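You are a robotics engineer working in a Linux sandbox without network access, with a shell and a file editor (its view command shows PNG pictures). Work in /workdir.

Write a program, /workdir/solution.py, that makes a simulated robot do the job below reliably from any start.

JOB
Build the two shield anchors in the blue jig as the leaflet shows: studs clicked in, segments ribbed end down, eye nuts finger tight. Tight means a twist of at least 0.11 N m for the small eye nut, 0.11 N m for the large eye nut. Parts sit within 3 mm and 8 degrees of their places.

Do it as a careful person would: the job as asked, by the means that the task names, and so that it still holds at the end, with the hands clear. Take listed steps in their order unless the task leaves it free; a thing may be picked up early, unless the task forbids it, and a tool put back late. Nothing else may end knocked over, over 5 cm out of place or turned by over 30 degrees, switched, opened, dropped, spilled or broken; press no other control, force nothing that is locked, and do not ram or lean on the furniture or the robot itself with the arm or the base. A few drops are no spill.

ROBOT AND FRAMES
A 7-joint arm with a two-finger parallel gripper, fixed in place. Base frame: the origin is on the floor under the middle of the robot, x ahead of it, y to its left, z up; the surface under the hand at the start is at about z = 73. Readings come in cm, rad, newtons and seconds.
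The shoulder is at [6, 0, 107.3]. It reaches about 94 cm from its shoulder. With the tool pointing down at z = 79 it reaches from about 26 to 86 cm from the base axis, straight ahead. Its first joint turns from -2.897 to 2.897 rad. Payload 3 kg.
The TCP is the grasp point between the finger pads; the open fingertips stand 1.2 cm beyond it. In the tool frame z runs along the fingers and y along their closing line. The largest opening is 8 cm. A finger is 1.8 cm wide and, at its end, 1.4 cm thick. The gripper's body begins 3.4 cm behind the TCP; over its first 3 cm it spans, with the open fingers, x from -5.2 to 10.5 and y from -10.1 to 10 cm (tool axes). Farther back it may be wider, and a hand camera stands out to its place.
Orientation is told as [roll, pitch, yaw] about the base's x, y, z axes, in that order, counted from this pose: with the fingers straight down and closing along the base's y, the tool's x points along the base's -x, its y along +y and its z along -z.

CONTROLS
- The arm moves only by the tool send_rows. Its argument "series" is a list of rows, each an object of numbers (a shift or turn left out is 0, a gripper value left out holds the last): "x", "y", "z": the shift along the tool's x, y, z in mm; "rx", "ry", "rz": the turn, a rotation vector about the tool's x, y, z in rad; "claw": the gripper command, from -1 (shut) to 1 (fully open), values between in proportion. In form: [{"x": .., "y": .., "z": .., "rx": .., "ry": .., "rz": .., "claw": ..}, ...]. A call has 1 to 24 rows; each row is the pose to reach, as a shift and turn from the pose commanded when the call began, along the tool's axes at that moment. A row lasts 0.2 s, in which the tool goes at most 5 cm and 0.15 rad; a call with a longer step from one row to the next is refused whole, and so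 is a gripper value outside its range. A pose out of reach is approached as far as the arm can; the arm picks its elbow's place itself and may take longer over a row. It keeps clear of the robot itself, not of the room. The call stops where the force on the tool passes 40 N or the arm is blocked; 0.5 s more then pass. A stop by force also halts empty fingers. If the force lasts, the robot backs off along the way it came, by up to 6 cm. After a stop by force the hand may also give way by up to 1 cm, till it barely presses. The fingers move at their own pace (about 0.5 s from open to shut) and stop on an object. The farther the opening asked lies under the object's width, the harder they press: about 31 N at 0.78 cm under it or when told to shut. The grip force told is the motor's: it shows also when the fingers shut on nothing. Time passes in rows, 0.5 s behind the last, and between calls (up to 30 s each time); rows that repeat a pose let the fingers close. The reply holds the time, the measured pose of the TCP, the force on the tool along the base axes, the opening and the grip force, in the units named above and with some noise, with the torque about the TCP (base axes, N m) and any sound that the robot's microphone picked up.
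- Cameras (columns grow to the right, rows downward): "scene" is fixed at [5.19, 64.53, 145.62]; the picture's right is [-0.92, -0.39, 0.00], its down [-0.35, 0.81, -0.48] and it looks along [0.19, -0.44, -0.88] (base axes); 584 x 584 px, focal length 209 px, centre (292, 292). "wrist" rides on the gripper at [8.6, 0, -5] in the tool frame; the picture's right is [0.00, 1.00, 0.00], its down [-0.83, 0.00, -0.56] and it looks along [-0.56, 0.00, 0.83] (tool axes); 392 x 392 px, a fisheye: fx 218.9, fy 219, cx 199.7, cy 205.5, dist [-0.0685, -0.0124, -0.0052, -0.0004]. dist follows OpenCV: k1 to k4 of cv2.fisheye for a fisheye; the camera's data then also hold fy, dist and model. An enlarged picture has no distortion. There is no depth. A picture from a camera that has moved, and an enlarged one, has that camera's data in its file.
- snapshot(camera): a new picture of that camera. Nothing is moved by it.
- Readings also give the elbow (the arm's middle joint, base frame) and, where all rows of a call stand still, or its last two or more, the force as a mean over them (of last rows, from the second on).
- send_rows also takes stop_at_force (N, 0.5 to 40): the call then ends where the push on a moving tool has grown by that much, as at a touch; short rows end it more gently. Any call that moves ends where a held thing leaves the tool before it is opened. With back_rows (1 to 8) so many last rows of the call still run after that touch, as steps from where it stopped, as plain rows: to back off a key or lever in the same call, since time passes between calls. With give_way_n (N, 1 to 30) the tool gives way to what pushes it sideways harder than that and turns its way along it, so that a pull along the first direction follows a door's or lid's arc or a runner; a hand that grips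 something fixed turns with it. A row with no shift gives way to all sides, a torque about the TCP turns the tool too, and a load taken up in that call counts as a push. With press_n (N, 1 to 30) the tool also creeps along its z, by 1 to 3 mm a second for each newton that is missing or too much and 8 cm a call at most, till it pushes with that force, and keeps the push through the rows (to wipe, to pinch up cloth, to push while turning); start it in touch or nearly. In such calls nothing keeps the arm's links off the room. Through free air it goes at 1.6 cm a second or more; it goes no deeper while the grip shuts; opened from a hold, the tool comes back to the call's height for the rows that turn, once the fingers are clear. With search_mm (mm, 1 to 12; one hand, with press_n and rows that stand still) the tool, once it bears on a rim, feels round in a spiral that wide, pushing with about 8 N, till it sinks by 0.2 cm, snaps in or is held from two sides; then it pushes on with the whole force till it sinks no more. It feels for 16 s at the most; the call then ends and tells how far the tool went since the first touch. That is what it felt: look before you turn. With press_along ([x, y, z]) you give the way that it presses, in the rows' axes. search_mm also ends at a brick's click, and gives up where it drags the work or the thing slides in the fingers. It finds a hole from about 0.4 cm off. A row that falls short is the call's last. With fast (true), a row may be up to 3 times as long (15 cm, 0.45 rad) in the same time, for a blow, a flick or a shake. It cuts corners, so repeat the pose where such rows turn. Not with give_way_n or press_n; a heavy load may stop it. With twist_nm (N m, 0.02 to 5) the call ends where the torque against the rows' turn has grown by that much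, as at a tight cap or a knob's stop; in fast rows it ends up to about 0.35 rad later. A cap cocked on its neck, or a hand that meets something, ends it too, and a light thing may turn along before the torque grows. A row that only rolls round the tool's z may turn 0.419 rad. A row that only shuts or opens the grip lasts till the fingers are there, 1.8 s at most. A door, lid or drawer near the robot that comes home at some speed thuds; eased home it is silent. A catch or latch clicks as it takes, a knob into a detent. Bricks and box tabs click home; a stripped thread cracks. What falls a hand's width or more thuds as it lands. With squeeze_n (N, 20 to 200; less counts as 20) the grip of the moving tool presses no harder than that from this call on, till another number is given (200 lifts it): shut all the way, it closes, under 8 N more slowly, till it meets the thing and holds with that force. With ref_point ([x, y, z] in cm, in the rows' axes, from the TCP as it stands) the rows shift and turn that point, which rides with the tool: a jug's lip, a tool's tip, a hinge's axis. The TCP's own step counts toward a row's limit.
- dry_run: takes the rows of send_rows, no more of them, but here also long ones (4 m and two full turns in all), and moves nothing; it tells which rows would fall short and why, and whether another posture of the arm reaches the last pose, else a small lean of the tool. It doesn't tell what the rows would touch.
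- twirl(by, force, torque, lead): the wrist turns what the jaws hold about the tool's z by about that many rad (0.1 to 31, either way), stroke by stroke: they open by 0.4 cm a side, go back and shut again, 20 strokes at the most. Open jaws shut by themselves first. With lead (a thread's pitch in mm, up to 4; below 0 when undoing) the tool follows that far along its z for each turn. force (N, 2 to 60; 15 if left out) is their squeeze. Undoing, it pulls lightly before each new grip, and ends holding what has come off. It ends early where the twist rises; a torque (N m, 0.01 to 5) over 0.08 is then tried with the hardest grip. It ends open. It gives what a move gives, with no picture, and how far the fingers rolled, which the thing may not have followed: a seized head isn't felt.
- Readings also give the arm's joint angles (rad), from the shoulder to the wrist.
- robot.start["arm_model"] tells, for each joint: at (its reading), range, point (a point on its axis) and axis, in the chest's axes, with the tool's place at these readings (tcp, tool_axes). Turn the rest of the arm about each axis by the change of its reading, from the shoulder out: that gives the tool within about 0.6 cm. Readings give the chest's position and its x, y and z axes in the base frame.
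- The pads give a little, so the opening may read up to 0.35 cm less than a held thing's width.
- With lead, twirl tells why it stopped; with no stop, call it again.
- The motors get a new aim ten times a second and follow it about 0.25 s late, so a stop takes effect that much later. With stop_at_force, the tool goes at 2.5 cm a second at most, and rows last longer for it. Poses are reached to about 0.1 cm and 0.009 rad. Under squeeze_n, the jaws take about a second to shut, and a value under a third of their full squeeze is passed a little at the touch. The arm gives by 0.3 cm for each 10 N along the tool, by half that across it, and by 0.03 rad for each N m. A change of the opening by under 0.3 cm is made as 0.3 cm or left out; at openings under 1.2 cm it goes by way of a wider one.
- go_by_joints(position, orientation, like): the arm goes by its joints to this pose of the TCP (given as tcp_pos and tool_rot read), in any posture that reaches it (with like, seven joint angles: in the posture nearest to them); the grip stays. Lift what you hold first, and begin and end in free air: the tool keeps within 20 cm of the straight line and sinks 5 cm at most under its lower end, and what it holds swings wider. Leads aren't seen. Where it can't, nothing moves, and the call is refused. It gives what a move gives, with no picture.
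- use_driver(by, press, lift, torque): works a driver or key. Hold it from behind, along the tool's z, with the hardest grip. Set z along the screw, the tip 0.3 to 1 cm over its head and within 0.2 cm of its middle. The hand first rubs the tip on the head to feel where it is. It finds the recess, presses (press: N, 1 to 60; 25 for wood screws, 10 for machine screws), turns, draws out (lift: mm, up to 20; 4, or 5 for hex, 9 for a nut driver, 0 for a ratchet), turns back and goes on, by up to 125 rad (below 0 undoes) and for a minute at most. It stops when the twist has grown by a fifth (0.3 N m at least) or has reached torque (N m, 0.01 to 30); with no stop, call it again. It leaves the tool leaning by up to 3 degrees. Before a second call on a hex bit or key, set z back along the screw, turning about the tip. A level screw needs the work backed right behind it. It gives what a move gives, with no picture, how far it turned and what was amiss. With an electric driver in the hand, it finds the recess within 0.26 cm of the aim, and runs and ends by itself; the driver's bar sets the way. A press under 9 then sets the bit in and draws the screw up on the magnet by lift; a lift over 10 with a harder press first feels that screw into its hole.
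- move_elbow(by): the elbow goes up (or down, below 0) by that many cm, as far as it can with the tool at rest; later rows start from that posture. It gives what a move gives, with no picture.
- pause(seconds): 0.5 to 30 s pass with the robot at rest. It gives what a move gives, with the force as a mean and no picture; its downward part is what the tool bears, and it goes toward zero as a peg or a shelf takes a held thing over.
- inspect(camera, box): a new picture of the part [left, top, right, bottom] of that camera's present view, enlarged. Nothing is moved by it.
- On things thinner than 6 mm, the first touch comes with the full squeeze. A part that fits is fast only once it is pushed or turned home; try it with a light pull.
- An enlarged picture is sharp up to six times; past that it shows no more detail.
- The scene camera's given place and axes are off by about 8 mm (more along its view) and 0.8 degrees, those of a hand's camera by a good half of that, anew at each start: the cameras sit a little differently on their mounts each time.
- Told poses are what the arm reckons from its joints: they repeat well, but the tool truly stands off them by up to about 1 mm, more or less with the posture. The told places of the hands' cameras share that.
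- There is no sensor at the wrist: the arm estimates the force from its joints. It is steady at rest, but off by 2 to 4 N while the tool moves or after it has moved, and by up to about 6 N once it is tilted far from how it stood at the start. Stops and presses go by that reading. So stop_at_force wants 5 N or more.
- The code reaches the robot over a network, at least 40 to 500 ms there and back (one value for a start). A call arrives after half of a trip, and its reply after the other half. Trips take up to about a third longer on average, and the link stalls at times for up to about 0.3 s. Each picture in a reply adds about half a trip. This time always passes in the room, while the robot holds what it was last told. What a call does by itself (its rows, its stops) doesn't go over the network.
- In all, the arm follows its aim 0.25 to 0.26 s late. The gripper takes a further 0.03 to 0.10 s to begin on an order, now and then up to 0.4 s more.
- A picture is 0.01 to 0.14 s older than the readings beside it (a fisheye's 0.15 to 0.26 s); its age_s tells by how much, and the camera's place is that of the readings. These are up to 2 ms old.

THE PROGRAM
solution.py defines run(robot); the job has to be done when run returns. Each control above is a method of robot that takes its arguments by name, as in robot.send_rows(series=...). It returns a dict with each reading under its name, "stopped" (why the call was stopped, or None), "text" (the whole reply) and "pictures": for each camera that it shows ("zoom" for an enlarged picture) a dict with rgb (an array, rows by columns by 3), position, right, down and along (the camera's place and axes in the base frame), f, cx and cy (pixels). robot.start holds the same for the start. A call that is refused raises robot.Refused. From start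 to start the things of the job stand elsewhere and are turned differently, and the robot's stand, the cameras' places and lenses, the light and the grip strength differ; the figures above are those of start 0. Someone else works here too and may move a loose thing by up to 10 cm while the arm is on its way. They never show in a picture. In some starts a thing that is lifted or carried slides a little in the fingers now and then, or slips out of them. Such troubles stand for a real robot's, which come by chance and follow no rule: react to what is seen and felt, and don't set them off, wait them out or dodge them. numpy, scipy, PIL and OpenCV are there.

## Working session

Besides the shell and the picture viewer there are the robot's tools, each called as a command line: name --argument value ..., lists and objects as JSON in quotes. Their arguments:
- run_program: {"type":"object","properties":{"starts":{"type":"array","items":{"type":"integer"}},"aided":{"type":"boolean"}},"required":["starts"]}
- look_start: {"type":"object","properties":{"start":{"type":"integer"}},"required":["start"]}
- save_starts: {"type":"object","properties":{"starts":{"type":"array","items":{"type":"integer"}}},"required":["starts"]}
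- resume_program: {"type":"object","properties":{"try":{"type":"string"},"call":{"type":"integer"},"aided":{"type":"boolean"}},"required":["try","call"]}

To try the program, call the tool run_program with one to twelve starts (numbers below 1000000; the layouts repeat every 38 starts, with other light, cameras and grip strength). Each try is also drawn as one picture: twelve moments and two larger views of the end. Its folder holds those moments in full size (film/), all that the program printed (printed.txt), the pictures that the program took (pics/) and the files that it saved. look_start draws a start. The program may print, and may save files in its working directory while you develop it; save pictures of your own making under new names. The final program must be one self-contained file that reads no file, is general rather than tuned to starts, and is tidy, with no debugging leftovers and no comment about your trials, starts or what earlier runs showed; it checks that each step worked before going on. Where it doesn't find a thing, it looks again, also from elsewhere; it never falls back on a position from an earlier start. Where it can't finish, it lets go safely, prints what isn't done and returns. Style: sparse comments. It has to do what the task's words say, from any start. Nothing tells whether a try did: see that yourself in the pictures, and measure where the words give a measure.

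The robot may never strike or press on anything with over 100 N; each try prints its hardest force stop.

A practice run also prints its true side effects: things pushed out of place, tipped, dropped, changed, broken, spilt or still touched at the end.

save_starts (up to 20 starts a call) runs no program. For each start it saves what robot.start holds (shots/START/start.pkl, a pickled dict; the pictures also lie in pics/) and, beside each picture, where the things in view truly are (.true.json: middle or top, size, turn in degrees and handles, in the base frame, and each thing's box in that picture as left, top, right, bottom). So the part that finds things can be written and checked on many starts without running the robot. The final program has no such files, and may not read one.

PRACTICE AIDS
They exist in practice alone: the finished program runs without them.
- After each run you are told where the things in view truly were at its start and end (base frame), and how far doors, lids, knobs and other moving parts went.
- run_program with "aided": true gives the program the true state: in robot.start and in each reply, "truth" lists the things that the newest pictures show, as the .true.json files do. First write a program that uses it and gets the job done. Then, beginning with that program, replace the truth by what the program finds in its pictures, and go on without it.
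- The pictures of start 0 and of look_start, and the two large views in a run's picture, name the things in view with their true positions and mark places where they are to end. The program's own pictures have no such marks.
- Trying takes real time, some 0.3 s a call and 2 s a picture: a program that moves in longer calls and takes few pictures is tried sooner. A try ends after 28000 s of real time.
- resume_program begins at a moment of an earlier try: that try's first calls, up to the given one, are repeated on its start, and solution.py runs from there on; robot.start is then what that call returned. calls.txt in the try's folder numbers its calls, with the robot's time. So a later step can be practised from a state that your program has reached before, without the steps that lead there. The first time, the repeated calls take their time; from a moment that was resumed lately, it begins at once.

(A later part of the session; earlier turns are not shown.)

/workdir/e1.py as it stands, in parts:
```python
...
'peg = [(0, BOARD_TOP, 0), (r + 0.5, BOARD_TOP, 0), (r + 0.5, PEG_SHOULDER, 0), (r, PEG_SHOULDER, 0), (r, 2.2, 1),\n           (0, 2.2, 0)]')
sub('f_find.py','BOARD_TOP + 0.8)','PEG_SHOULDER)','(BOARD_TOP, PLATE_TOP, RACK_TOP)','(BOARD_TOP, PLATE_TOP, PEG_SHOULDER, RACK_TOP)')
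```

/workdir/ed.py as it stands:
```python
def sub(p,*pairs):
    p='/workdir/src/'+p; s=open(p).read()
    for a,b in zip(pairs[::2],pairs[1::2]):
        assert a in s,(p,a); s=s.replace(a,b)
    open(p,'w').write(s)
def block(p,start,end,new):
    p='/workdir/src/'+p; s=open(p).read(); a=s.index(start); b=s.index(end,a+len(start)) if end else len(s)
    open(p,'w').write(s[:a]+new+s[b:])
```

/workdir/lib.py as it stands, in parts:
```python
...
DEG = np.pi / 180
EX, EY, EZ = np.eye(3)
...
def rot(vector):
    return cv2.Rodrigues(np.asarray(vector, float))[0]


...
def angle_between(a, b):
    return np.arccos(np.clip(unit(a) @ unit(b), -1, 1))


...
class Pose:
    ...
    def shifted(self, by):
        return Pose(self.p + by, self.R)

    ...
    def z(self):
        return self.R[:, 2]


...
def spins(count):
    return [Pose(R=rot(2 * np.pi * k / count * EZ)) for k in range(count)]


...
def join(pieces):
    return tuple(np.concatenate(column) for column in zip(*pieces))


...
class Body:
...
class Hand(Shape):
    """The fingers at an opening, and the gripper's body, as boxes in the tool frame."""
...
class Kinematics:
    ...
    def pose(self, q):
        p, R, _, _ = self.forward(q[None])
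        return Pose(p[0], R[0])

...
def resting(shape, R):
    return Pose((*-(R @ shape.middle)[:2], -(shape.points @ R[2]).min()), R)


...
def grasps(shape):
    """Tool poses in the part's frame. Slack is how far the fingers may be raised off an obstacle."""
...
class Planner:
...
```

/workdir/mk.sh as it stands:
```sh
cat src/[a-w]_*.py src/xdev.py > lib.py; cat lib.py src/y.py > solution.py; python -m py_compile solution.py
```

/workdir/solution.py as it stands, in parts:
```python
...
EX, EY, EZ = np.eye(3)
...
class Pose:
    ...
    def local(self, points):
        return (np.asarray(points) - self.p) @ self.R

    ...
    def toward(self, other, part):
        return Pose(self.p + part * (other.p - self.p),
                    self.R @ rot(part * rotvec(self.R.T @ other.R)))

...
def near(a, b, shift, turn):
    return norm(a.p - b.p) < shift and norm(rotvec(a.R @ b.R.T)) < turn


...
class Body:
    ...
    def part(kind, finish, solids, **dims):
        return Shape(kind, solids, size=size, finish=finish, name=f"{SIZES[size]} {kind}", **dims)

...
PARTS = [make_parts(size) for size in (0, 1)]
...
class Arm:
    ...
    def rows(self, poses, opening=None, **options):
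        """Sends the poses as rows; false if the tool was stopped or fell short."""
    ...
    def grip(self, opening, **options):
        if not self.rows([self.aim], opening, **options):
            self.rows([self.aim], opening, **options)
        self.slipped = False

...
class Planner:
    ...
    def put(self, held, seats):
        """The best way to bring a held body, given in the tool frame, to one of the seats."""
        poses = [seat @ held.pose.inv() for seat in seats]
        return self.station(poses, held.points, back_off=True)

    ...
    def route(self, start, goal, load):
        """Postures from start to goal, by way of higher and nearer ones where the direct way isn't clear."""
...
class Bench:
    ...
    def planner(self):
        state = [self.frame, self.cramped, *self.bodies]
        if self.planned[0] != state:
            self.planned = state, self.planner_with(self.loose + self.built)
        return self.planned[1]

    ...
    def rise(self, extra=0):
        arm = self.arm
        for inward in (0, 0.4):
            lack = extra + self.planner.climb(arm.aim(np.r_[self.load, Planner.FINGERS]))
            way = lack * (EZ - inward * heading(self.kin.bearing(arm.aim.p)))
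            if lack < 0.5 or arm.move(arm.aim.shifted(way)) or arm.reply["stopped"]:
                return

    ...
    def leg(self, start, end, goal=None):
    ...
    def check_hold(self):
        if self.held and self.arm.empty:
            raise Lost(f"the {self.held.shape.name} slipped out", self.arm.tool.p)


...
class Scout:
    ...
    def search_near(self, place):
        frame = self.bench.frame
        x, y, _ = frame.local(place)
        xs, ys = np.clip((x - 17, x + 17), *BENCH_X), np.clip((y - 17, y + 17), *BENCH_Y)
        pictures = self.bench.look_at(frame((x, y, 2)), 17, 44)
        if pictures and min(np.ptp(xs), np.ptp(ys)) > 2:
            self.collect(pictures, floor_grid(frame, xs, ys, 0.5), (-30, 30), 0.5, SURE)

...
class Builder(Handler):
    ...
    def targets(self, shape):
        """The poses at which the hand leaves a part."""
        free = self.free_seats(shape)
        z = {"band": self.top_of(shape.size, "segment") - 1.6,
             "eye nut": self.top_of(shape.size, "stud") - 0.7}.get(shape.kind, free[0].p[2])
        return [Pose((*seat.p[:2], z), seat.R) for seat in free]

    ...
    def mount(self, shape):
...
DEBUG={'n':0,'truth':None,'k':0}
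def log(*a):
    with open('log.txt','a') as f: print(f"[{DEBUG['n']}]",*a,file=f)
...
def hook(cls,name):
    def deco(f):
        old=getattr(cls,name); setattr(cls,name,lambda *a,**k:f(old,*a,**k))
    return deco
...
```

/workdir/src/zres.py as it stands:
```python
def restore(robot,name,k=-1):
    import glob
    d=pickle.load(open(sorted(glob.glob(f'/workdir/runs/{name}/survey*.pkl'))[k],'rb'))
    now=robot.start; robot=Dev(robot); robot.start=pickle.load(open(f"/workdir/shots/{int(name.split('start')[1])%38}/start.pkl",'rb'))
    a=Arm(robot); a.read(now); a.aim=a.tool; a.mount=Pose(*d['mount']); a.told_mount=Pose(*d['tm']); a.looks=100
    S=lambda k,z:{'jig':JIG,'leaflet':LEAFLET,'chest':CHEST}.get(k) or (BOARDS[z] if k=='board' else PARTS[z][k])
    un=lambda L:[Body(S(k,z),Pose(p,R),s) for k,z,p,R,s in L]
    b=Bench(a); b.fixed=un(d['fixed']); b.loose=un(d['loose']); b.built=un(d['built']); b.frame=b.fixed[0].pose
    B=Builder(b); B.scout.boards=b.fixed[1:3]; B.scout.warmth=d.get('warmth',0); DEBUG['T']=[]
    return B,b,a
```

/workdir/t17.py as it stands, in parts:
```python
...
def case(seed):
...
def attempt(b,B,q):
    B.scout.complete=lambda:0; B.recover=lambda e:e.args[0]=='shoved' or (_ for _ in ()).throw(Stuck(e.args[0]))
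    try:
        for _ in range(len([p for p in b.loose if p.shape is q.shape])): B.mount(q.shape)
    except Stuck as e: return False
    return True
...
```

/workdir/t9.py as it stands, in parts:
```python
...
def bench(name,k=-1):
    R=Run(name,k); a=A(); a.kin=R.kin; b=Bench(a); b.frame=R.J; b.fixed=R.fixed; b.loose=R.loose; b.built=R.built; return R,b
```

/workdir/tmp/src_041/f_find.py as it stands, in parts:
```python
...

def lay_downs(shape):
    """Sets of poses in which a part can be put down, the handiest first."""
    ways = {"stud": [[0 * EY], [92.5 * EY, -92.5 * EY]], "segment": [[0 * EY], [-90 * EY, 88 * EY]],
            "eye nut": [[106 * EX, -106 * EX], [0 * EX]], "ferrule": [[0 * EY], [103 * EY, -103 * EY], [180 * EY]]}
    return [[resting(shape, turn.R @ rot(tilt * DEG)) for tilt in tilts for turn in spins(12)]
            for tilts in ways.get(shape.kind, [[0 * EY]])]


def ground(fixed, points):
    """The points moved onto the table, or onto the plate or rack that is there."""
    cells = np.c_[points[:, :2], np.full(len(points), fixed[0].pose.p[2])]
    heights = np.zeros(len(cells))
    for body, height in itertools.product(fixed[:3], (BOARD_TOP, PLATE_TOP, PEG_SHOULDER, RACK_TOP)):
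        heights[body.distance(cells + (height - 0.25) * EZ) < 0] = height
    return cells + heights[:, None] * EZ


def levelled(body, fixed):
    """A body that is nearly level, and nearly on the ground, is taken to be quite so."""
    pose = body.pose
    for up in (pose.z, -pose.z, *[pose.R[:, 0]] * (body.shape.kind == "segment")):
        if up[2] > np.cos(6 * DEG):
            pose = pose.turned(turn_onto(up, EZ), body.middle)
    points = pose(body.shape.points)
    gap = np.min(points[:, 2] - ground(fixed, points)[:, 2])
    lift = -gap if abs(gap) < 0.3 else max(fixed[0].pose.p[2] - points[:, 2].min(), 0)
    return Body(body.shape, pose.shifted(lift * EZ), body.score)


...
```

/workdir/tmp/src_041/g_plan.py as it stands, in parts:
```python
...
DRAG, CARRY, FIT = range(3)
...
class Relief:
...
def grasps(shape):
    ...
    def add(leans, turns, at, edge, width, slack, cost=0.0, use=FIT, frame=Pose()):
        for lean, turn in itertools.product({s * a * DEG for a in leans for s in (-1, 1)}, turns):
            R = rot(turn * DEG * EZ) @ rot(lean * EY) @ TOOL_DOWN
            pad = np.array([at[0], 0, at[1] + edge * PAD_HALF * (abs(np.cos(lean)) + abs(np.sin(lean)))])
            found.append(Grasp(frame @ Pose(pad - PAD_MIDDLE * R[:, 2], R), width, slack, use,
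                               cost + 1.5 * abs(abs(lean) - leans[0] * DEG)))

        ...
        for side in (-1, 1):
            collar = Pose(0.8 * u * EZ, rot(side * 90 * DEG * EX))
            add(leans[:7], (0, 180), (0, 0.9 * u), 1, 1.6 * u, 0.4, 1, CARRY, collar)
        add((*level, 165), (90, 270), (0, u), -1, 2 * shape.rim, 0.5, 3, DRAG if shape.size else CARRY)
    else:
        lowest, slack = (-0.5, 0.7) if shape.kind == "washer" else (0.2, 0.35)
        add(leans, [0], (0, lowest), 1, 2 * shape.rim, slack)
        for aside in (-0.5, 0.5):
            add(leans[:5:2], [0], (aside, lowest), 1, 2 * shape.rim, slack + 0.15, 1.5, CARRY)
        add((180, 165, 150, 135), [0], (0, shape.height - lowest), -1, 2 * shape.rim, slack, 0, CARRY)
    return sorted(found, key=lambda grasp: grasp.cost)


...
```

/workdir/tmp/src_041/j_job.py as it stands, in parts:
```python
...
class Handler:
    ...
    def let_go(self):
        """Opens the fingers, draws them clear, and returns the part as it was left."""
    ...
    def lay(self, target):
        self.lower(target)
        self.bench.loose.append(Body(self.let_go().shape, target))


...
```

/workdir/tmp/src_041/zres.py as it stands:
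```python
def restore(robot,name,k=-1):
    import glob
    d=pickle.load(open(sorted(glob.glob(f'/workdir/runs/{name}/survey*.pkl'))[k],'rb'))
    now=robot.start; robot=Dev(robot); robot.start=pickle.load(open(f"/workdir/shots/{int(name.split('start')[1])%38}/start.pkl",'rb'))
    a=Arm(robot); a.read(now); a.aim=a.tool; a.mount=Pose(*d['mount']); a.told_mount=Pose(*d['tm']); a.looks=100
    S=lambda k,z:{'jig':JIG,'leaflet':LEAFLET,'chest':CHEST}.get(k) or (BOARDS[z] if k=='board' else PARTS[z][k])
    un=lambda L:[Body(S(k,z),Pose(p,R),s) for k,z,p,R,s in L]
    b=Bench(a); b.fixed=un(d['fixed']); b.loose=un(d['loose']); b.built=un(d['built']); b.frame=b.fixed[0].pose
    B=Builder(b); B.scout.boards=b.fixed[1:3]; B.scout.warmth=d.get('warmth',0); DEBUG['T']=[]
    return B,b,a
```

```bash
cd /workdir && cat > tmp/e.py <<'E'
from ed import *
sub('f_find.py','[103 * EY, -103 * EY]','[88 * EY, -88 * EY]')
E
python tmp/e.py; ls runs/041_start144/survey*; sed -n '668,672p' runs/041_start144/calls.txt | cut -c1-150; ./mk.sh; cat src/zres.py >> solution.py; cat >> solution.py <<'E'
def run(robot):
    import glob
    k=[os.path.basename(f) for f in sorted(glob.glob('/workdir/runs/041_start144/survey*.pkl'))].index('survey_0670.pkl')
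    B,b,a=restore(robot,'041_start144',k)
    S=PARTS[1]['ferrule']; part=[p for p in b.loose if p.shape is S][0]; b.loose.remove(part); B.scout.search_near(part.middle)
    B.mount(S)
E
```

```text
runs/041_start144/survey_0154.pkl
runs/041_start144/survey_0154m.pkl
runs/041_start144/survey_0192m.pkl
runs/041_start144/survey_0214.pkl
runs/041_start144/survey_0253m.pkl
runs/041_start144/survey_0283m.pkl
runs/041_start144/survey_0311m.pkl
runs/041_start144/survey_0362m.pkl
runs/041_start144/survey_0391m.pkl
runs/041_start144/survey_0456.pkl
runs/041_start144/survey_0483m.pkl
runs/041_start144/survey_0559m.pkl
runs/041_start144/survey_0589m.pkl
runs/041_start144/survey_0619m.pkl
runs/041_start144/survey_0647m.pkl
runs/041_start144/survey_0670.pkl
runs/041_start144/survey_0706.pkl
runs/041_start144/survey_0743.pkl
runs/041_start144/survey_0827.pkl
runs/041_start144/survey_0865.pkl
runs/041_start144/survey_0902.pkl
runs/041_start144/survey_0917.pkl
668 881.6 s inspect
669 884.0 s go_by_joints
670 884.1 s inspect
671 888.5 s go_by_joints
672 889.2 s send_rows
```

resume_program --try "041_start144" --call 670 --aided true

```text
start 144: the program crashed; ended at 1350 s after 374 calls; force stops 0; side effects: none; picture: runs/042_start144/film.png
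truly, at the start (base frame, cm): small shield segment middle [26.9, 55.2, 77.6], turned -45.0 degrees; small shield segment middle [30.5, 51.7, 77.6], turned -45.0 degrees; small shield segment middle [34.0, 48.2, 77.6], turned -45.0 degrees; small spring band middle [19.1, 33.7, 73.5], turned -139.0 degrees; small shield ferrule middle [31.7, 16.6, 73.6], turned -108.0 degrees; small shield washer middle [32.2, 38.5, 74.8], turned -45.0 degrees; large shield segment middle [48.3, 16.1, 77.3], turned -119.0 degrees; large shield segment middle [74.3, 18.8, 77.3], turned -52.0 degrees; large shield segment middle [81.7, -5.5, 77.3], turned -125.0 degrees; large spring band middle [70.4, -6.2, 74.4], turned 151.0 degrees; large shield ferrule middle [53.3, -4.2, 73.6], turned 11.0 degrees; large shield washer middle [71.6, 1.4, 74.8], turned -40.0 degrees; small cone stud middle [38.2, 43.8, 79.3], turned -45.0 degrees; small eye nut middle [43.7, 50.1, 74.2], turned -124.0 degrees; large cone stud middle [77.1, 7.2, 80.1], turned -40.0 degrees; large eye nut middle [92.2, 3.9, 74.5], turned -113.0 degrees
truly, at the end (base frame, cm): 
the large ferrule has moved
the large ferrule slipped out
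Traceback (most recent call last):
  File "solution.py", line 2317, in run
    B.mount(S)
    ~~~~~~~^^^
  File "solution.py", line 2207, in <lambda>
    old=getattr(cls,name); setattr(cls,name,lambda *a,**k:f(old,*a,**k))
                                                          ~^^^^^^^^^^^^
  File "solution.py", line 2277, in _
    return old(self,shape)
  File "solution.py", line 1951, in mount
    raise Stuck(f"the {shape.name} couldn't be fitted")
<run_path>.Stuck: the large ferrule couldn't be fitted
```

```bash
cd /workdir && cat runs/042_start144/log.txt | grep -v "review 0\|held w" | cut -c1-150 | head -70; head -22 runs/042_start144/log.txt | cut -c1-150
```

```text
[8] collect: missing [] cpu 2 settles 2 wrong [] [('large ferrule', 0.81, [52.5, 15.0, 73.6], 180)]
[8] pick large ferrule [10.  -6.3  0.6] cost 2.5 open 5.8 low 0 lean 15
[21]   SETDOWN
[28]   lower -0.03 from [ 0.02 -0.01  0.83] to [-0.07 -0.07] [-1. -0.  1.] stopped in row 6: the force on the tool changed by []
[31] pick large ferrule [-29.5  -6.    1.5] cost 0.0 open 5.8 low 0 lean 0
[44]   SETDOWN
[51]   lower -0.10 from [ 0.02 -0.    0.88] to [0.04 0.08] [ 0. -1.  5.]  []
[54] pick large ferrule [44.5 -6.   0.6] cost 0.0 open 5.8 low 0 lean 0
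[67]   SETDOWN
[76]   lower -0.09 from [0.01 0.05 0.83] to [0.02 0.06] [0. 0. 5.]  []
[79] pick large ferrule [-29.5  18.    0.6] cost 0.0 open 5.8 low 0 lean 0
[92]   SETDOWN
[101]   lower -0.00 from [-0.01  0.02  0.84] to [-0.01 -0.02] [ 1. -0.  3.] stopped in row 6: the force on the tool changed by []
[104] pick large ferrule [24.5 -3.   1.5] cost 0.0 open 5.8 low 0 lean 0
[117]   SETDOWN
[124]   lower -0.04 from [-0.01  0.01  0.82] to [-0.03  0.05] [-1. -1.  2.] stopped in row 6: the force on the tool changed by []
[127] pick large ferrule [ 27.5 -10.    1.5] cost 0.0 open 5.8 low 0 lean 0
[140]   SETDOWN
[147]   lower 0.04 from [-0.03 -0.05  0.81] to [0.01 0.02] [ 0. -0.  1.] stopped in row 6: the force on the tool changed by []
[150] pick large ferrule [-10.5  12.    0.6] cost 0.0 open 5.8 low 0 lean 0
[163]   SETDOWN
[170]   lower -0.13 from [-0.03  0.02  0.83] to [0.13 0.03] [-1. -2.  6.]  []
[173] pick large ferrule [ 47.5 -15.    0.6] cost 0.0 open 5.8 low 0 lean 0
[186]   SETDOWN
[193]   lower -0.21 from [-0.04  0.04  0.77] to [ 0.02 -0.08] [ 1. -0.  2.]  []
[196] pick large ferrule [-29.5  -6.    1.5] cost 0.0 open 5.8 low 0 lean 0
[205]   review LOST 0.34 err[-0.42 -6.89 -0.  ] tilt 180/180
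[205] RECOVER the large ferrule has moved
[215] collect: missing [] cpu 19 settles 5 wrong [] [('large ferrule', 0.82, [25.1, 50.1, 74.5], 180)]
[215] pick large ferrule [-34.2  -0.7   1.4] cost 0.0 open 5.8 low 0 lean 0
[228]   SETDOWN
[235]   lower -0.23 from [ 0.01 -0.04  0.79] to [-0.03 -0.01] [-0. -1.  1.]  []
[238] pick large ferrule [-29.5  -9.    1.5] cost 0.0 open 5.8 low 0 lean 0
[251]   SETDOWN
[258]   lower 0.05 from [-0.04 -0.02  0.84] to [-0.04  0.01] [-0. -2.  2.] stopped in row 6: the force on the tool changed by []
[261] pick large ferrule [-29.5  18.    0.6] cost 0.0 open 5.8 low 0 lean 0
[274]   SETDOWN
[281]   lower -0.13 from [-0.03  0.06  0.76] to [-0.02 -0.02] [ 1. -1.  2.] stopped in row 6: the force on the tool changed by []
[284] pick large ferrule [ 18.5 -10.    1.5] cost 0.0 open 5.8 low 0 lean 0
[297]   SETDOWN
[304]   lower -0.10 from [-0.    0.01  0.79] to [0.02 0.03] [ 0. -1.  5.]  []
[307] pick large ferrule [44.5 -6.   0.6] cost 0.0 open 5.8 low 0 lean 0
[320]   SETDOWN
[327]   lower -0.17 from [0.03 0.02 0.82] to [0.06 0.03] [-0.  1.  5.]  []
[330] pick large ferrule [  8.5 -11.    0.6] cost 0.0 open 5.8 low 0 lean 0
[343]   SETDOWN
[350]   lower -0.12 from [0.04 0.04 0.76] to [-0.02  0.  ] [ 1. -0.  3.] stopped in row 6: the force on the tool changed by []
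[353] pick large ferrule [11.5 13.   0.6] cost 0.0 open 5.8 low 0 lean 0
[365] RECOVER the large ferrule slipped out
[374] collect: missing [] cpu 31 settles 6 wrong [] [('large ferrule', 0.81, [66.9, 27.5, 73.6], 180)]
[8] collect: missing [] cpu 2 settles 2 wrong [] [('large ferrule', 0.81, [52.5, 15.0, 73.6], 180)]
[8] pick large ferrule [10.  -6.3  0.6] cost 2.5 open 5.8 low 0 lean 15
[11]   review 0.52 0.61 [-0.01 -0.06  0.  ] 
[13]   review 0.57 0.64 [ 0.05 -0.03  0.  ] 
[17]   review 0.66 0.66 [-0.03  0.    0.  ] 
[21]   held w3.65 0.65 (wide 0.64) [ 0.01 -0.01 -0.01] [ 0.  0. -0.] err[ 0.01 -0.14 -0.04] tilt 180/180
[21]   SETDOWN
[23]   held w3.65 0.60 (wide 0.61) [-0.01  0.02 -0.  ] [-0.  0.  0.] err[-0.07 -0.1  -0.02] tilt 180/180
[25]   held w3.65 0.59 (wide 0.60) [ 0.01 -0.   -0.01] [-0. -0.  0.] err[-0.09 -0.02  0.03] tilt 180/180
[28]   lower -0.03 from [ 0.02 -0.01  0.83] to [-0.07 -0.07] [-1. -0.  1.] stopped in row 6: the force on the tool changed by []
[31] pick large ferrule [-29.5  -6.    1.5] cost 0.0 open 5.8 low 0 lean 0
[34]   review 0.48 0.67 [-0.06  0.07 -0.06] err[-0.   -0.05 -0.  ] tilt 180/180
[36]   review 0.50 0.61 [-0.    0.02  0.  ] err[-0.01 -0.04 -0.  ] tilt 180/180
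[40]   review 0.56 0.62 [ 0. -0.  0.] err[-0.   -0.04 -0.  ] tilt 180/180
[44]   held w3.67 0.55 (wide 0.59) [ 0.02 -0.02 -0.01] [-0. -0.  0.] err[-0.01 -0.03 -0.  ] tilt 179/180
[44]   SETDOWN
[46]   held w3.67 0.61 (wide 0.61) [-0.25  0.01  0.21] [ 1. -1.  0.] err[ 0.26  0.11 -0.21] tilt 179/179
[48]   held w3.67 0.60 (wide 0.60) [ 0.01  0.   -0.  ] [0. 0. 0.] err[ 0.19  0.09 -0.19] tilt 180/179
[51]   lower -0.10 from [ 0.02 -0.    0.88] to [0.04 0.08] [ 0. -1.  5.]  []
[54] pick large ferrule [44.5 -6.   0.6] cost 0.0 open 5.8 low 0 lean 0
[57]   review 0.48 0.66 [-0.16 -0.08  0.06] err[-0.05 -0.   -0.  ] tilt 180/180
[59]   review 0.48 0.62 [-0.   -0.03  0.  ] err[-0.05 -0.03 -0.  ] tilt 180/180
```

```bash
cd /workdir && export OMP_NUM_THREADS=1 && cat > tmp/e.py <<'E'
from ed import *
sub('f_find.py','''"eye nut": [[106 * EX, -106 * EX], [0 * EX]], "ferrule": [[0 * EY], [88 * EY, -88 * EY], [180 * EY]]}''',
'''"ferrule": [[0 * EY], [92 * EY, -92 * EY], [96 * EY, -96 * EY], [180 * EY]],
            "eye nut": [[106 * EX, -106 * EX], [0 * EX]]}''')
sub('g_plan.py','''            add(leans[:5:2], [0], (aside, lowest), 1, 2 * shape.rim, slack + 0.15, 1.5, CARRY)
''','''            add(leans[:5:2], [0], (aside, lowest), 1, 2 * shape.rim, slack + 0.15, 1.5, CARRY)
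            add((135, 130), [0], (0.8 * aside, shape.height - lowest), -1, 2 * shape.rim, 0.2, 1.5, CARRY)
''','''add((180, 165, 150, 135), [0]''','''add((180, 165, 150, 135, 130), [0]''')
E
python tmp/e.py; ./mk.sh; cat > t21.py <<'E'
from t17 import *
seed=int(sys.argv[1]); n=0
while n<int(sys.argv[2]):
    seed+=1; g=np.random.default_rng(seed)
    s,b,B,q=case(seed)
    if q.shape.kind=='ferrule' and q.pose.z[2]<0:
        n+=1; old=B.set_down
        def sd(t): old(t); B.out.append('@%d'%round(angle_between(B.t.z,EZ)/DEG))
        B.set_down=sd; print(seed,q.shape.name,attempt(b,B,q),' '.join(B.out)[:220],flush=True)
E
(timeout 500 python t21.py 1000 8 > tmp/f0.txt & timeout 500 python t21.py 2000 8 > tmp/f1.txt; wait); cat tmp/f0.txt tmp/f1.txt
```

```text
1048 large ferrule False RE:Lfer0.9[-28.5,-3.,,2.1] @180 RE:Lfer0.0[19.5,10.,,1.2] @180 RE:Lfer0.0[-6.5,13.,,1.2] @180 RE:Lfer0.0[,2.5,13.,,1.2] @180 RE:Lfer0.0[-28.5,-3.,,2.1] @180 RE:Lfer0.0[28.5,12.,,1.2] @180 RE:Lfer0.0[19.5,10.,,1.2] @180 R
1063 large ferrule False RE:Lfer1.6[-29.5,-4.,,2.1] @180 RE:Lfer0.0[-29.5,-12.,,2.1] @180 RE:Lfer0.0[21.5,-7.,,2.1] @180 RE:Lfer0.0[11.5,13.,,1.2] @180 RE:Lfer0.0[-10.5,-15.,,1.2] @180 RE:Lfer0.0[21.5,-7.,,2.1] @180 RE:Lfer0.0[44.5,3.,,1.2] @180
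1073 large ferrule False RE:Lfer0.0[-28.5,-10.,,2.1] @180 RE:Lfer0.0[23.5,-0.,,2.1] @180 RE:Lfer0.0[43.5,-9.,,1.2] @180 RE:Lfer0.0[,32.5,-11.,,1.2] @180 RE:Lfer0.0[,23.5,-13.,,1.2] @180 RE:Lfer0.0[,6.5,13.,,1.2] @180 RE:Lfer0.0[32.5,-0.,,2.1] @1
1090 small ferrule False RE:sfer0.1[,23.5,-10.,,2.1] @180 RE:sfer0.0[-26.5,,1.,,2.1] @180 RE:sfer0.0[-28.5,-6.,,2.1] @180 RE:sfer0.0[-15.5,-14.,,1.2] @180 RE:sfer0.0[17.5,11.,,1.2] @180 RE:sfer0.0[,23.5,-10.,,2.1] @180 RE:sfer0.0[,47.5,-15.,,1.2
1107 small ferrule True RE:sfer0.4[-28.5,-3.,,2.1] @180 RE:sfer0.0[-28.5,-10.,,2.1] @180 RE:sfer4.0[-21.9,-10.4,,2.6] @96
1135 large ferrule False RE:Lfer0.0[-29.5,-2.,,2.1] @180 RE:Lfer0.0[27.5,-4.,,2.1] @180 RE:Lfer0.0[12.5,12.,,1.2] @180 RE:Lfer0.0[-23.5,-9.,,2.1] @180 RE:Lfer0.0[,47.5,-13.,,1.2] @180 RE:Lfer0.0[47.5,-4.,,1.2] @180 RE:Lfer0.0[,34.5,-10.,,2.1] @1
1164 large ferrule False RE:Lfer0.0[-29.5,-3.,,2.1] @180 RE:Lfer0.0[14.5,12.,,1.2] @180 RE:Lfer0.0[-11.5,13.,,1.2] @180 RE:Lfer0.0[,45.5,-12.,,1.2] @180 RE:Lfer0.0[,21.5,-10.,,2.1] @180 RE:Lfer0.0[-18.5,-15.,,1.2] @180 RE:Lfer0.0[,21.5,-10.,,2.1
1165 large ferrule True RE:Lfer0.4[,44.5,-11.,,1.2] @180 RE:Lfer0.0[-29.5,,1.,,2.1] @180 RE:Lfer0.0[,20.5,-10.,,2.1] @180 RE:Lfer2.3[-25.9,-7.4,,2.9] @92
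2005 large ferrule False RE:Lfer0.1[-28.5,,3.,,2.1] @180 RE:Lfer0.0[13.5,14.,,1.2] @180 RE:Lfer0.0[-6.5,13.,,1.2] @180 RE:Lfer0.0[,2.5,14.,,1.2] @180 RE:Lfer0.0[-22.5,-4.,,2.1] @180 RE:Lfer0.0[,46.5,-14.,,1.2] @180 RE:Lfer0.0[-28.5,,3.,,2.1] @18
2024 small ferrule False RE:sfer0.0[-29.5,-3.,,2.1] @180 RE:sfer0.0[,45.5,-12.,,1.2] @180 RE:sfer0.0[15.5,12.,,1.2] @180 RE:sfer0.0[,21.5,-10.,,2.1] @180 RE:sfer0.4[,6.5,13.,,1.2] @180 RE:sfer0.0[-18.5,-15.,,1.2] @180 RE:sfer0.0[24.5,9.,,1.2] @1
2038 small ferrule False RE:sfer0.9[-29.5,-4.,,2.1] @180 RE:sfer0.0[-28.5,-11.,,2.1] @180 RE:sfer0.0[-16.5,12.,,1.2] @180 RE:sfer0.0[-7.5,12.,,1.2] @180 RE:sfer0.0[21.5,-7.,,2.1] @180 RE:sfer0.0[-10.5,-15.,,1.2] @180 RE:sfer0.0[21.5,-7.,,2.1] @1
2092 large ferrule True RE:Lfer3.1[,26.9,-12.4,,2.9] @96
2104 small ferrule True RE:sfer0.1[-29.5,,1.,,2.1] @180 RE:sfer0.0[,44.5,-11.,,1.2] @180 RE:sfer0.0[-25.5,-7.,,2.1] @180 RE:sfer0.0[-6.5,14.,,1.2] @180 RE:sfer0.0[,1.5,14.,,1.2] @180 RE:sfer0.0[,19.5,-10.,,2.1] @180 RE:sfer0.0[,44.5,-11.,,1.2] 
2113 large ferrule False RE:Lfer3.2[,21.5,-10.,,2.1] @180 RE:Lfer0.0[-18.5,,9.,,1.2] @180 RE:Lfer0.0[-27.5,,8.,,1.2] @180 RE:Lfer0.0[-28.5,-10.,,2.1] @180 RE:Lfer0.0[,45.5,-11.,,1.2] @180 RE:Lfer0.0[-28.5,-10.,,2.1] @180 RE:Lfer0.0[12.5,12.,,1.2
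2134 large ferrule True RE:Lfer1.3[28.5,15.,,1.2] @180 RE:Lfer0.0[,44.5,-11.,,1.2] @180 RE:Lfer0.0[23.5,-3.,,2.1] @180 RE:Lfer0.0[,27.5,-10.,,2.1] @180 RE:Lfer0.0[-30.5,,1.,,2.1] @180 RE:Lfer0.0[-0.5,11.,,1.2] @180 RE:Lfer0.0[,8.5,12.,,1.2] @18
2153 small ferrule False RE:sfer0.4[20.5,10.,,1.2] @180 RE:sfer0.0[-28.5,-0.,,2.1] @180 RE:sfer0.0[26.5,-8.,,2.1] @180 RE:sfer0.0[-5.5,13.,,1.2] @180 RE:sfer0.0[,6.5,14.,,1.2] @180 RE:sfer0.0[29.5,12.,,1.2] @180 RE:sfer0.0[-31.5,-13.,,1.2] @180 
```

```bash
cd /workdir && export OMP_NUM_THREADS=1 && cat > tmp/q.py <<'E'
from t9 import *
for z in (0,1):
  S=PARTS[z]['ferrule']; up=resting(S,rot(np.pi*EY))
  for g in grasps(S):
    p=up@g.pose
    if -.72<p.z[2]<-.3 and p(Planner.PALM)[:,2].min()>-.5:
        print(z,'lean %.0f tcp %.2f palm %.2f fing %.2f'%(angle_between(p.z,-EZ)/DEG,p.p[2],p(Planner.PALM)[:,2].min(),p(Hand(5).points)[:,2].min()),g.pose.p.round(2),end=' | ')
        for t in (92,96,-92,-96):
            q=resting(S,rot(t*DEG*EY))@g.pose
            if q.z[2]<0: print(t,'lean %.0f tcp %.2f palm %.2f'%(angle_between(q.z,-EZ)/DEG,q.p[2],q(Planner.PALM)[:,2].min()),end='; ')
        print()
E
python tmp/q.py
```

```text
0 lean 45 tcp 1.66 palm 0.81 fing 0.18 [-0.23  0.   -0.47] | 92 lean 43 tcp 1.89 palm -2.26; 96 lean 39 tcp 2.00 palm -1.40; 
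0 lean 50 tcp 1.64 palm 0.21 fing 0.17 [-0.25  0.   -0.45] | 92 lean 38 tcp 1.91 palm -1.29; 96 lean 34 tcp 2.01 palm -0.41; 
0 lean 45 tcp 1.66 palm 0.81 fing 0.18 [-0.63  0.   -0.47] | 92 lean 43 tcp 2.29 palm -1.86; 96 lean 39 tcp 2.39 palm -1.00; 
0 lean 45 tcp 1.66 palm 0.81 fing 0.18 [ 0.17  0.   -0.47] | 92 lean 43 tcp 1.49 palm -2.66; 96 lean 39 tcp 1.60 palm -1.79; 
0 lean 50 tcp 1.64 palm 0.21 fing 0.17 [-0.65  0.   -0.45] | 92 lean 38 tcp 2.31 palm -0.89; 96 lean 34 tcp 2.41 palm -0.01; 
0 lean 50 tcp 1.64 palm 0.21 fing 0.17 [ 0.15  0.   -0.45] | 92 lean 38 tcp 1.51 palm -1.69; 96 lean 34 tcp 1.61 palm -0.81; 
1 lean 45 tcp 1.66 palm 0.81 fing 0.18 [-0.23  0.   -0.47] | 92 lean 43 tcp 2.19 palm -1.96; 96 lean 39 tcp 2.29 palm -1.10; 
1 lean 50 tcp 1.64 palm 0.21 fing 0.17 [-0.25  0.   -0.45] | 92 lean 38 tcp 2.21 palm -0.99; 96 lean 34 tcp 2.31 palm -0.11; 
1 lean 45 tcp 1.66 palm 0.81 fing 0.18 [-0.63  0.   -0.47] | 92 lean 43 tcp 2.59 palm -1.56; 96 lean 39 tcp 2.69 palm -0.70; 
1 lean 45 tcp 1.66 palm 0.81 fing 0.18 [ 0.17  0.   -0.47] | 92 lean 43 tcp 1.79 palm -2.36; 96 lean 39 tcp 1.90 palm -1.50; 
1 lean 50 tcp 1.64 palm 0.21 fing 0.17 [-0.65  0.   -0.45] | 92 lean 38 tcp 2.61 palm -0.59; 96 lean 34 tcp 2.71 palm 0.29; 
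1 lean 50 tcp 1.64 palm 0.21 fing 0.17 [ 0.15  0.   -0.45] | 92 lean 38 tcp 1.81 palm -1.39; 96 lean 34 tcp 1.91 palm -0.51; 
```

```bash
cd /workdir && export OMP_NUM_THREADS=1 && cat > tmp/e.py <<'E'
from ed import *
block('f_find.py','def lay_downs','def ground','''def lay_downs(shape):
    """Sets of poses in which a part can be let go, the handiest first. A ferrule is turned over by way of its edge."""
    ways = {"stud": [[0 * EY], [92.5 * EY, -92.5 * EY]], "segment": [[0 * EY], [-90 * EY, 88 * EY]],
            "ferrule": [[0 * EY], [94 * EY, -94 * EY], [180 * EY]], "eye nut": [[106 * EX, -106 * EX], [0 * EX]]}
    sets = [[resting(shape, turn.R @ rot(tilt * DEG)) for tilt in tilts for turn in spins(12)]
            for tilts in ways.get(shape.kind, [[0 * EY]])]
    if shape.kind == "ferrule":
        sets[1:2] = [[pose.shifted(gap * EZ) for pose in sets[1]] for gap in (0.3, 1.2)]
    return sets


''')
sub('f_find.py','def levelled(body, fixed):','def levelled(body, fixed, play=0.3):','abs(gap) < 0.3 else','abs(gap) < play else')
sub('g_plan.py','''            add((135, 130), [0], (0.8 * aside, shape.height - lowest), -1, 2 * shape.rim, 0.2, 1.5, CARRY)
''','','''add((180, 165, 150, 135, 130), [0], (0, shape.height - lowest), -1''','''add((180, 165, 150, 135, 130), [0], (0, shape.height - lowest - 0.1), -1''')
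sub('j_job.py','''self.bench.loose.append(Body(self.let_go().shape, target))''','''self.bench.loose.append(levelled(Body(self.let_go().shape, target), self.bench.fixed, 1.5))''')
E
python tmp/e.py; ./mk.sh; (timeout 500 python t21.py 1000 8 > tmp/f0.txt & timeout 500 python t21.py 2000 8 > tmp/f1.txt; wait); cat tmp/f0.txt tmp/f1.txt
```

```text
1048 large ferrule True RE:Lfer4.6[-28.9,-8.6,,4.1] @94
1063 large ferrule True RE:Lfer3.9[-29.3,-3.4,,4.1] @94
1073 large ferrule True RE:Lfer0.0[-28.5,-10.,,2.1] @180 RE:Lfer1.1[44.1,-8.8,3.2] @94
1090 small ferrule True RE:sfer0.1[,23.5,-10.,,2.1] @180 RE:sfer1.1[-28.3,-4.4,,3.8] @94
1107 small ferrule True RE:sfer0.4[-28.5,-3.,,2.1] @180 RE:sfer0.0[-28.5,-10.,,2.1] @180 RE:sfer1.4[-21.9,-9.6,,3.8] @94
1135 large ferrule True RE:Lfer0.0[-29.5,-2.,,2.1] @180 RE:Lfer1.8[,29.9,-10.4,,4.1] @94
1164 large ferrule True RE:Lfer5.1[,21.9,-10.4,,4.1] @94
1165 large ferrule True RE:Lfer1.3[20.9,-9.6,4.1] @94
2005 large ferrule True RE:Lfer2.5[-27.9,-3.4,,4.1] @94
2024 small ferrule True RE:sfer0.0[-29.5,-3.,,2.1] @180 RE:sfer0.9[22.1,-9.8,3.8] @94
2038 small ferrule True RE:sfer0.9[-29.5,-4.,,2.1] @180 RE:sfer0.0[-28.5,-11.,,2.1] @180 RE:sfer1.0[-17.1,11.8,,2.9] @94
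2092 large ferrule True RE:Lfer2.9[,26.9,-12.4,,3.2] @94
2104 small ferrule True RE:sfer0.1[-29.5,,1.,,2.1] @180 RE:sfer2.3[-25.1,-6.2,,3.8] @94
2113 large ferrule True RE:Lfer3.2[,22.1,-10.2,,4.1] @94
2134 large ferrule True RE:Lfer1.3[28.5,15.,,1.2] @180 RE:Lfer0.0[,44.5,-11.,,1.2] @180 RE:Lfer1.4[21.8,-9.5,4.1] @94
2153 small ferrule True RE:sfer0.4[20.5,10.,,1.2] @180 RE:sfer0.0[-28.5,-0.,,2.1] @180 RE:sfer1.0[-32.1,-13.2,,2.9] @94
```

```bash
cd /workdir && cat > src/zdrop.py <<'E'
RNG=np.random.default_rng()
@hook(Builder,'mount')
def _(old,self,shape):
    DEBUG['drop']=RNG.random()<{'segment':.25,'ferrule':.9}.get(shape.kind,.6); return old(self,shape)
@hook(Builder,'offer')
def _(old,self,shape):
    b=self.bench; a=self.arm
    if DEBUG.pop('drop',0) and (st:=b.planner.put(b.held,self.targets(shape))):
        b.rise(); R=b.planner.route(a.q,st.q,b.load)
        if len(R)==2:
            u=RNG.uniform(.15,.9); q=a.q+u*(st.q-a.q); d=st.q-a.q; b.leg(a.q,q); p=a.kin.pose(q)
            k=.2
            while not near(a.kin.pose(q+k*d),p,7,.3): k*=.8
            k=min(k,1-u); log('  FORCED DROP',b.frame.local(p.p).round())
            a.rows([a.aim.toward(a.kin.pose(q+k*d),i/3) for i in(1,2,3)],a.opening+RNG.uniform(.6,2)); a.grip(8); a.slipped=True; b.check_hold()
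    return old(self,shape)
E
./mk.sh; cat src/zdrop.py >> solution.py
```

```text
(no output)
```

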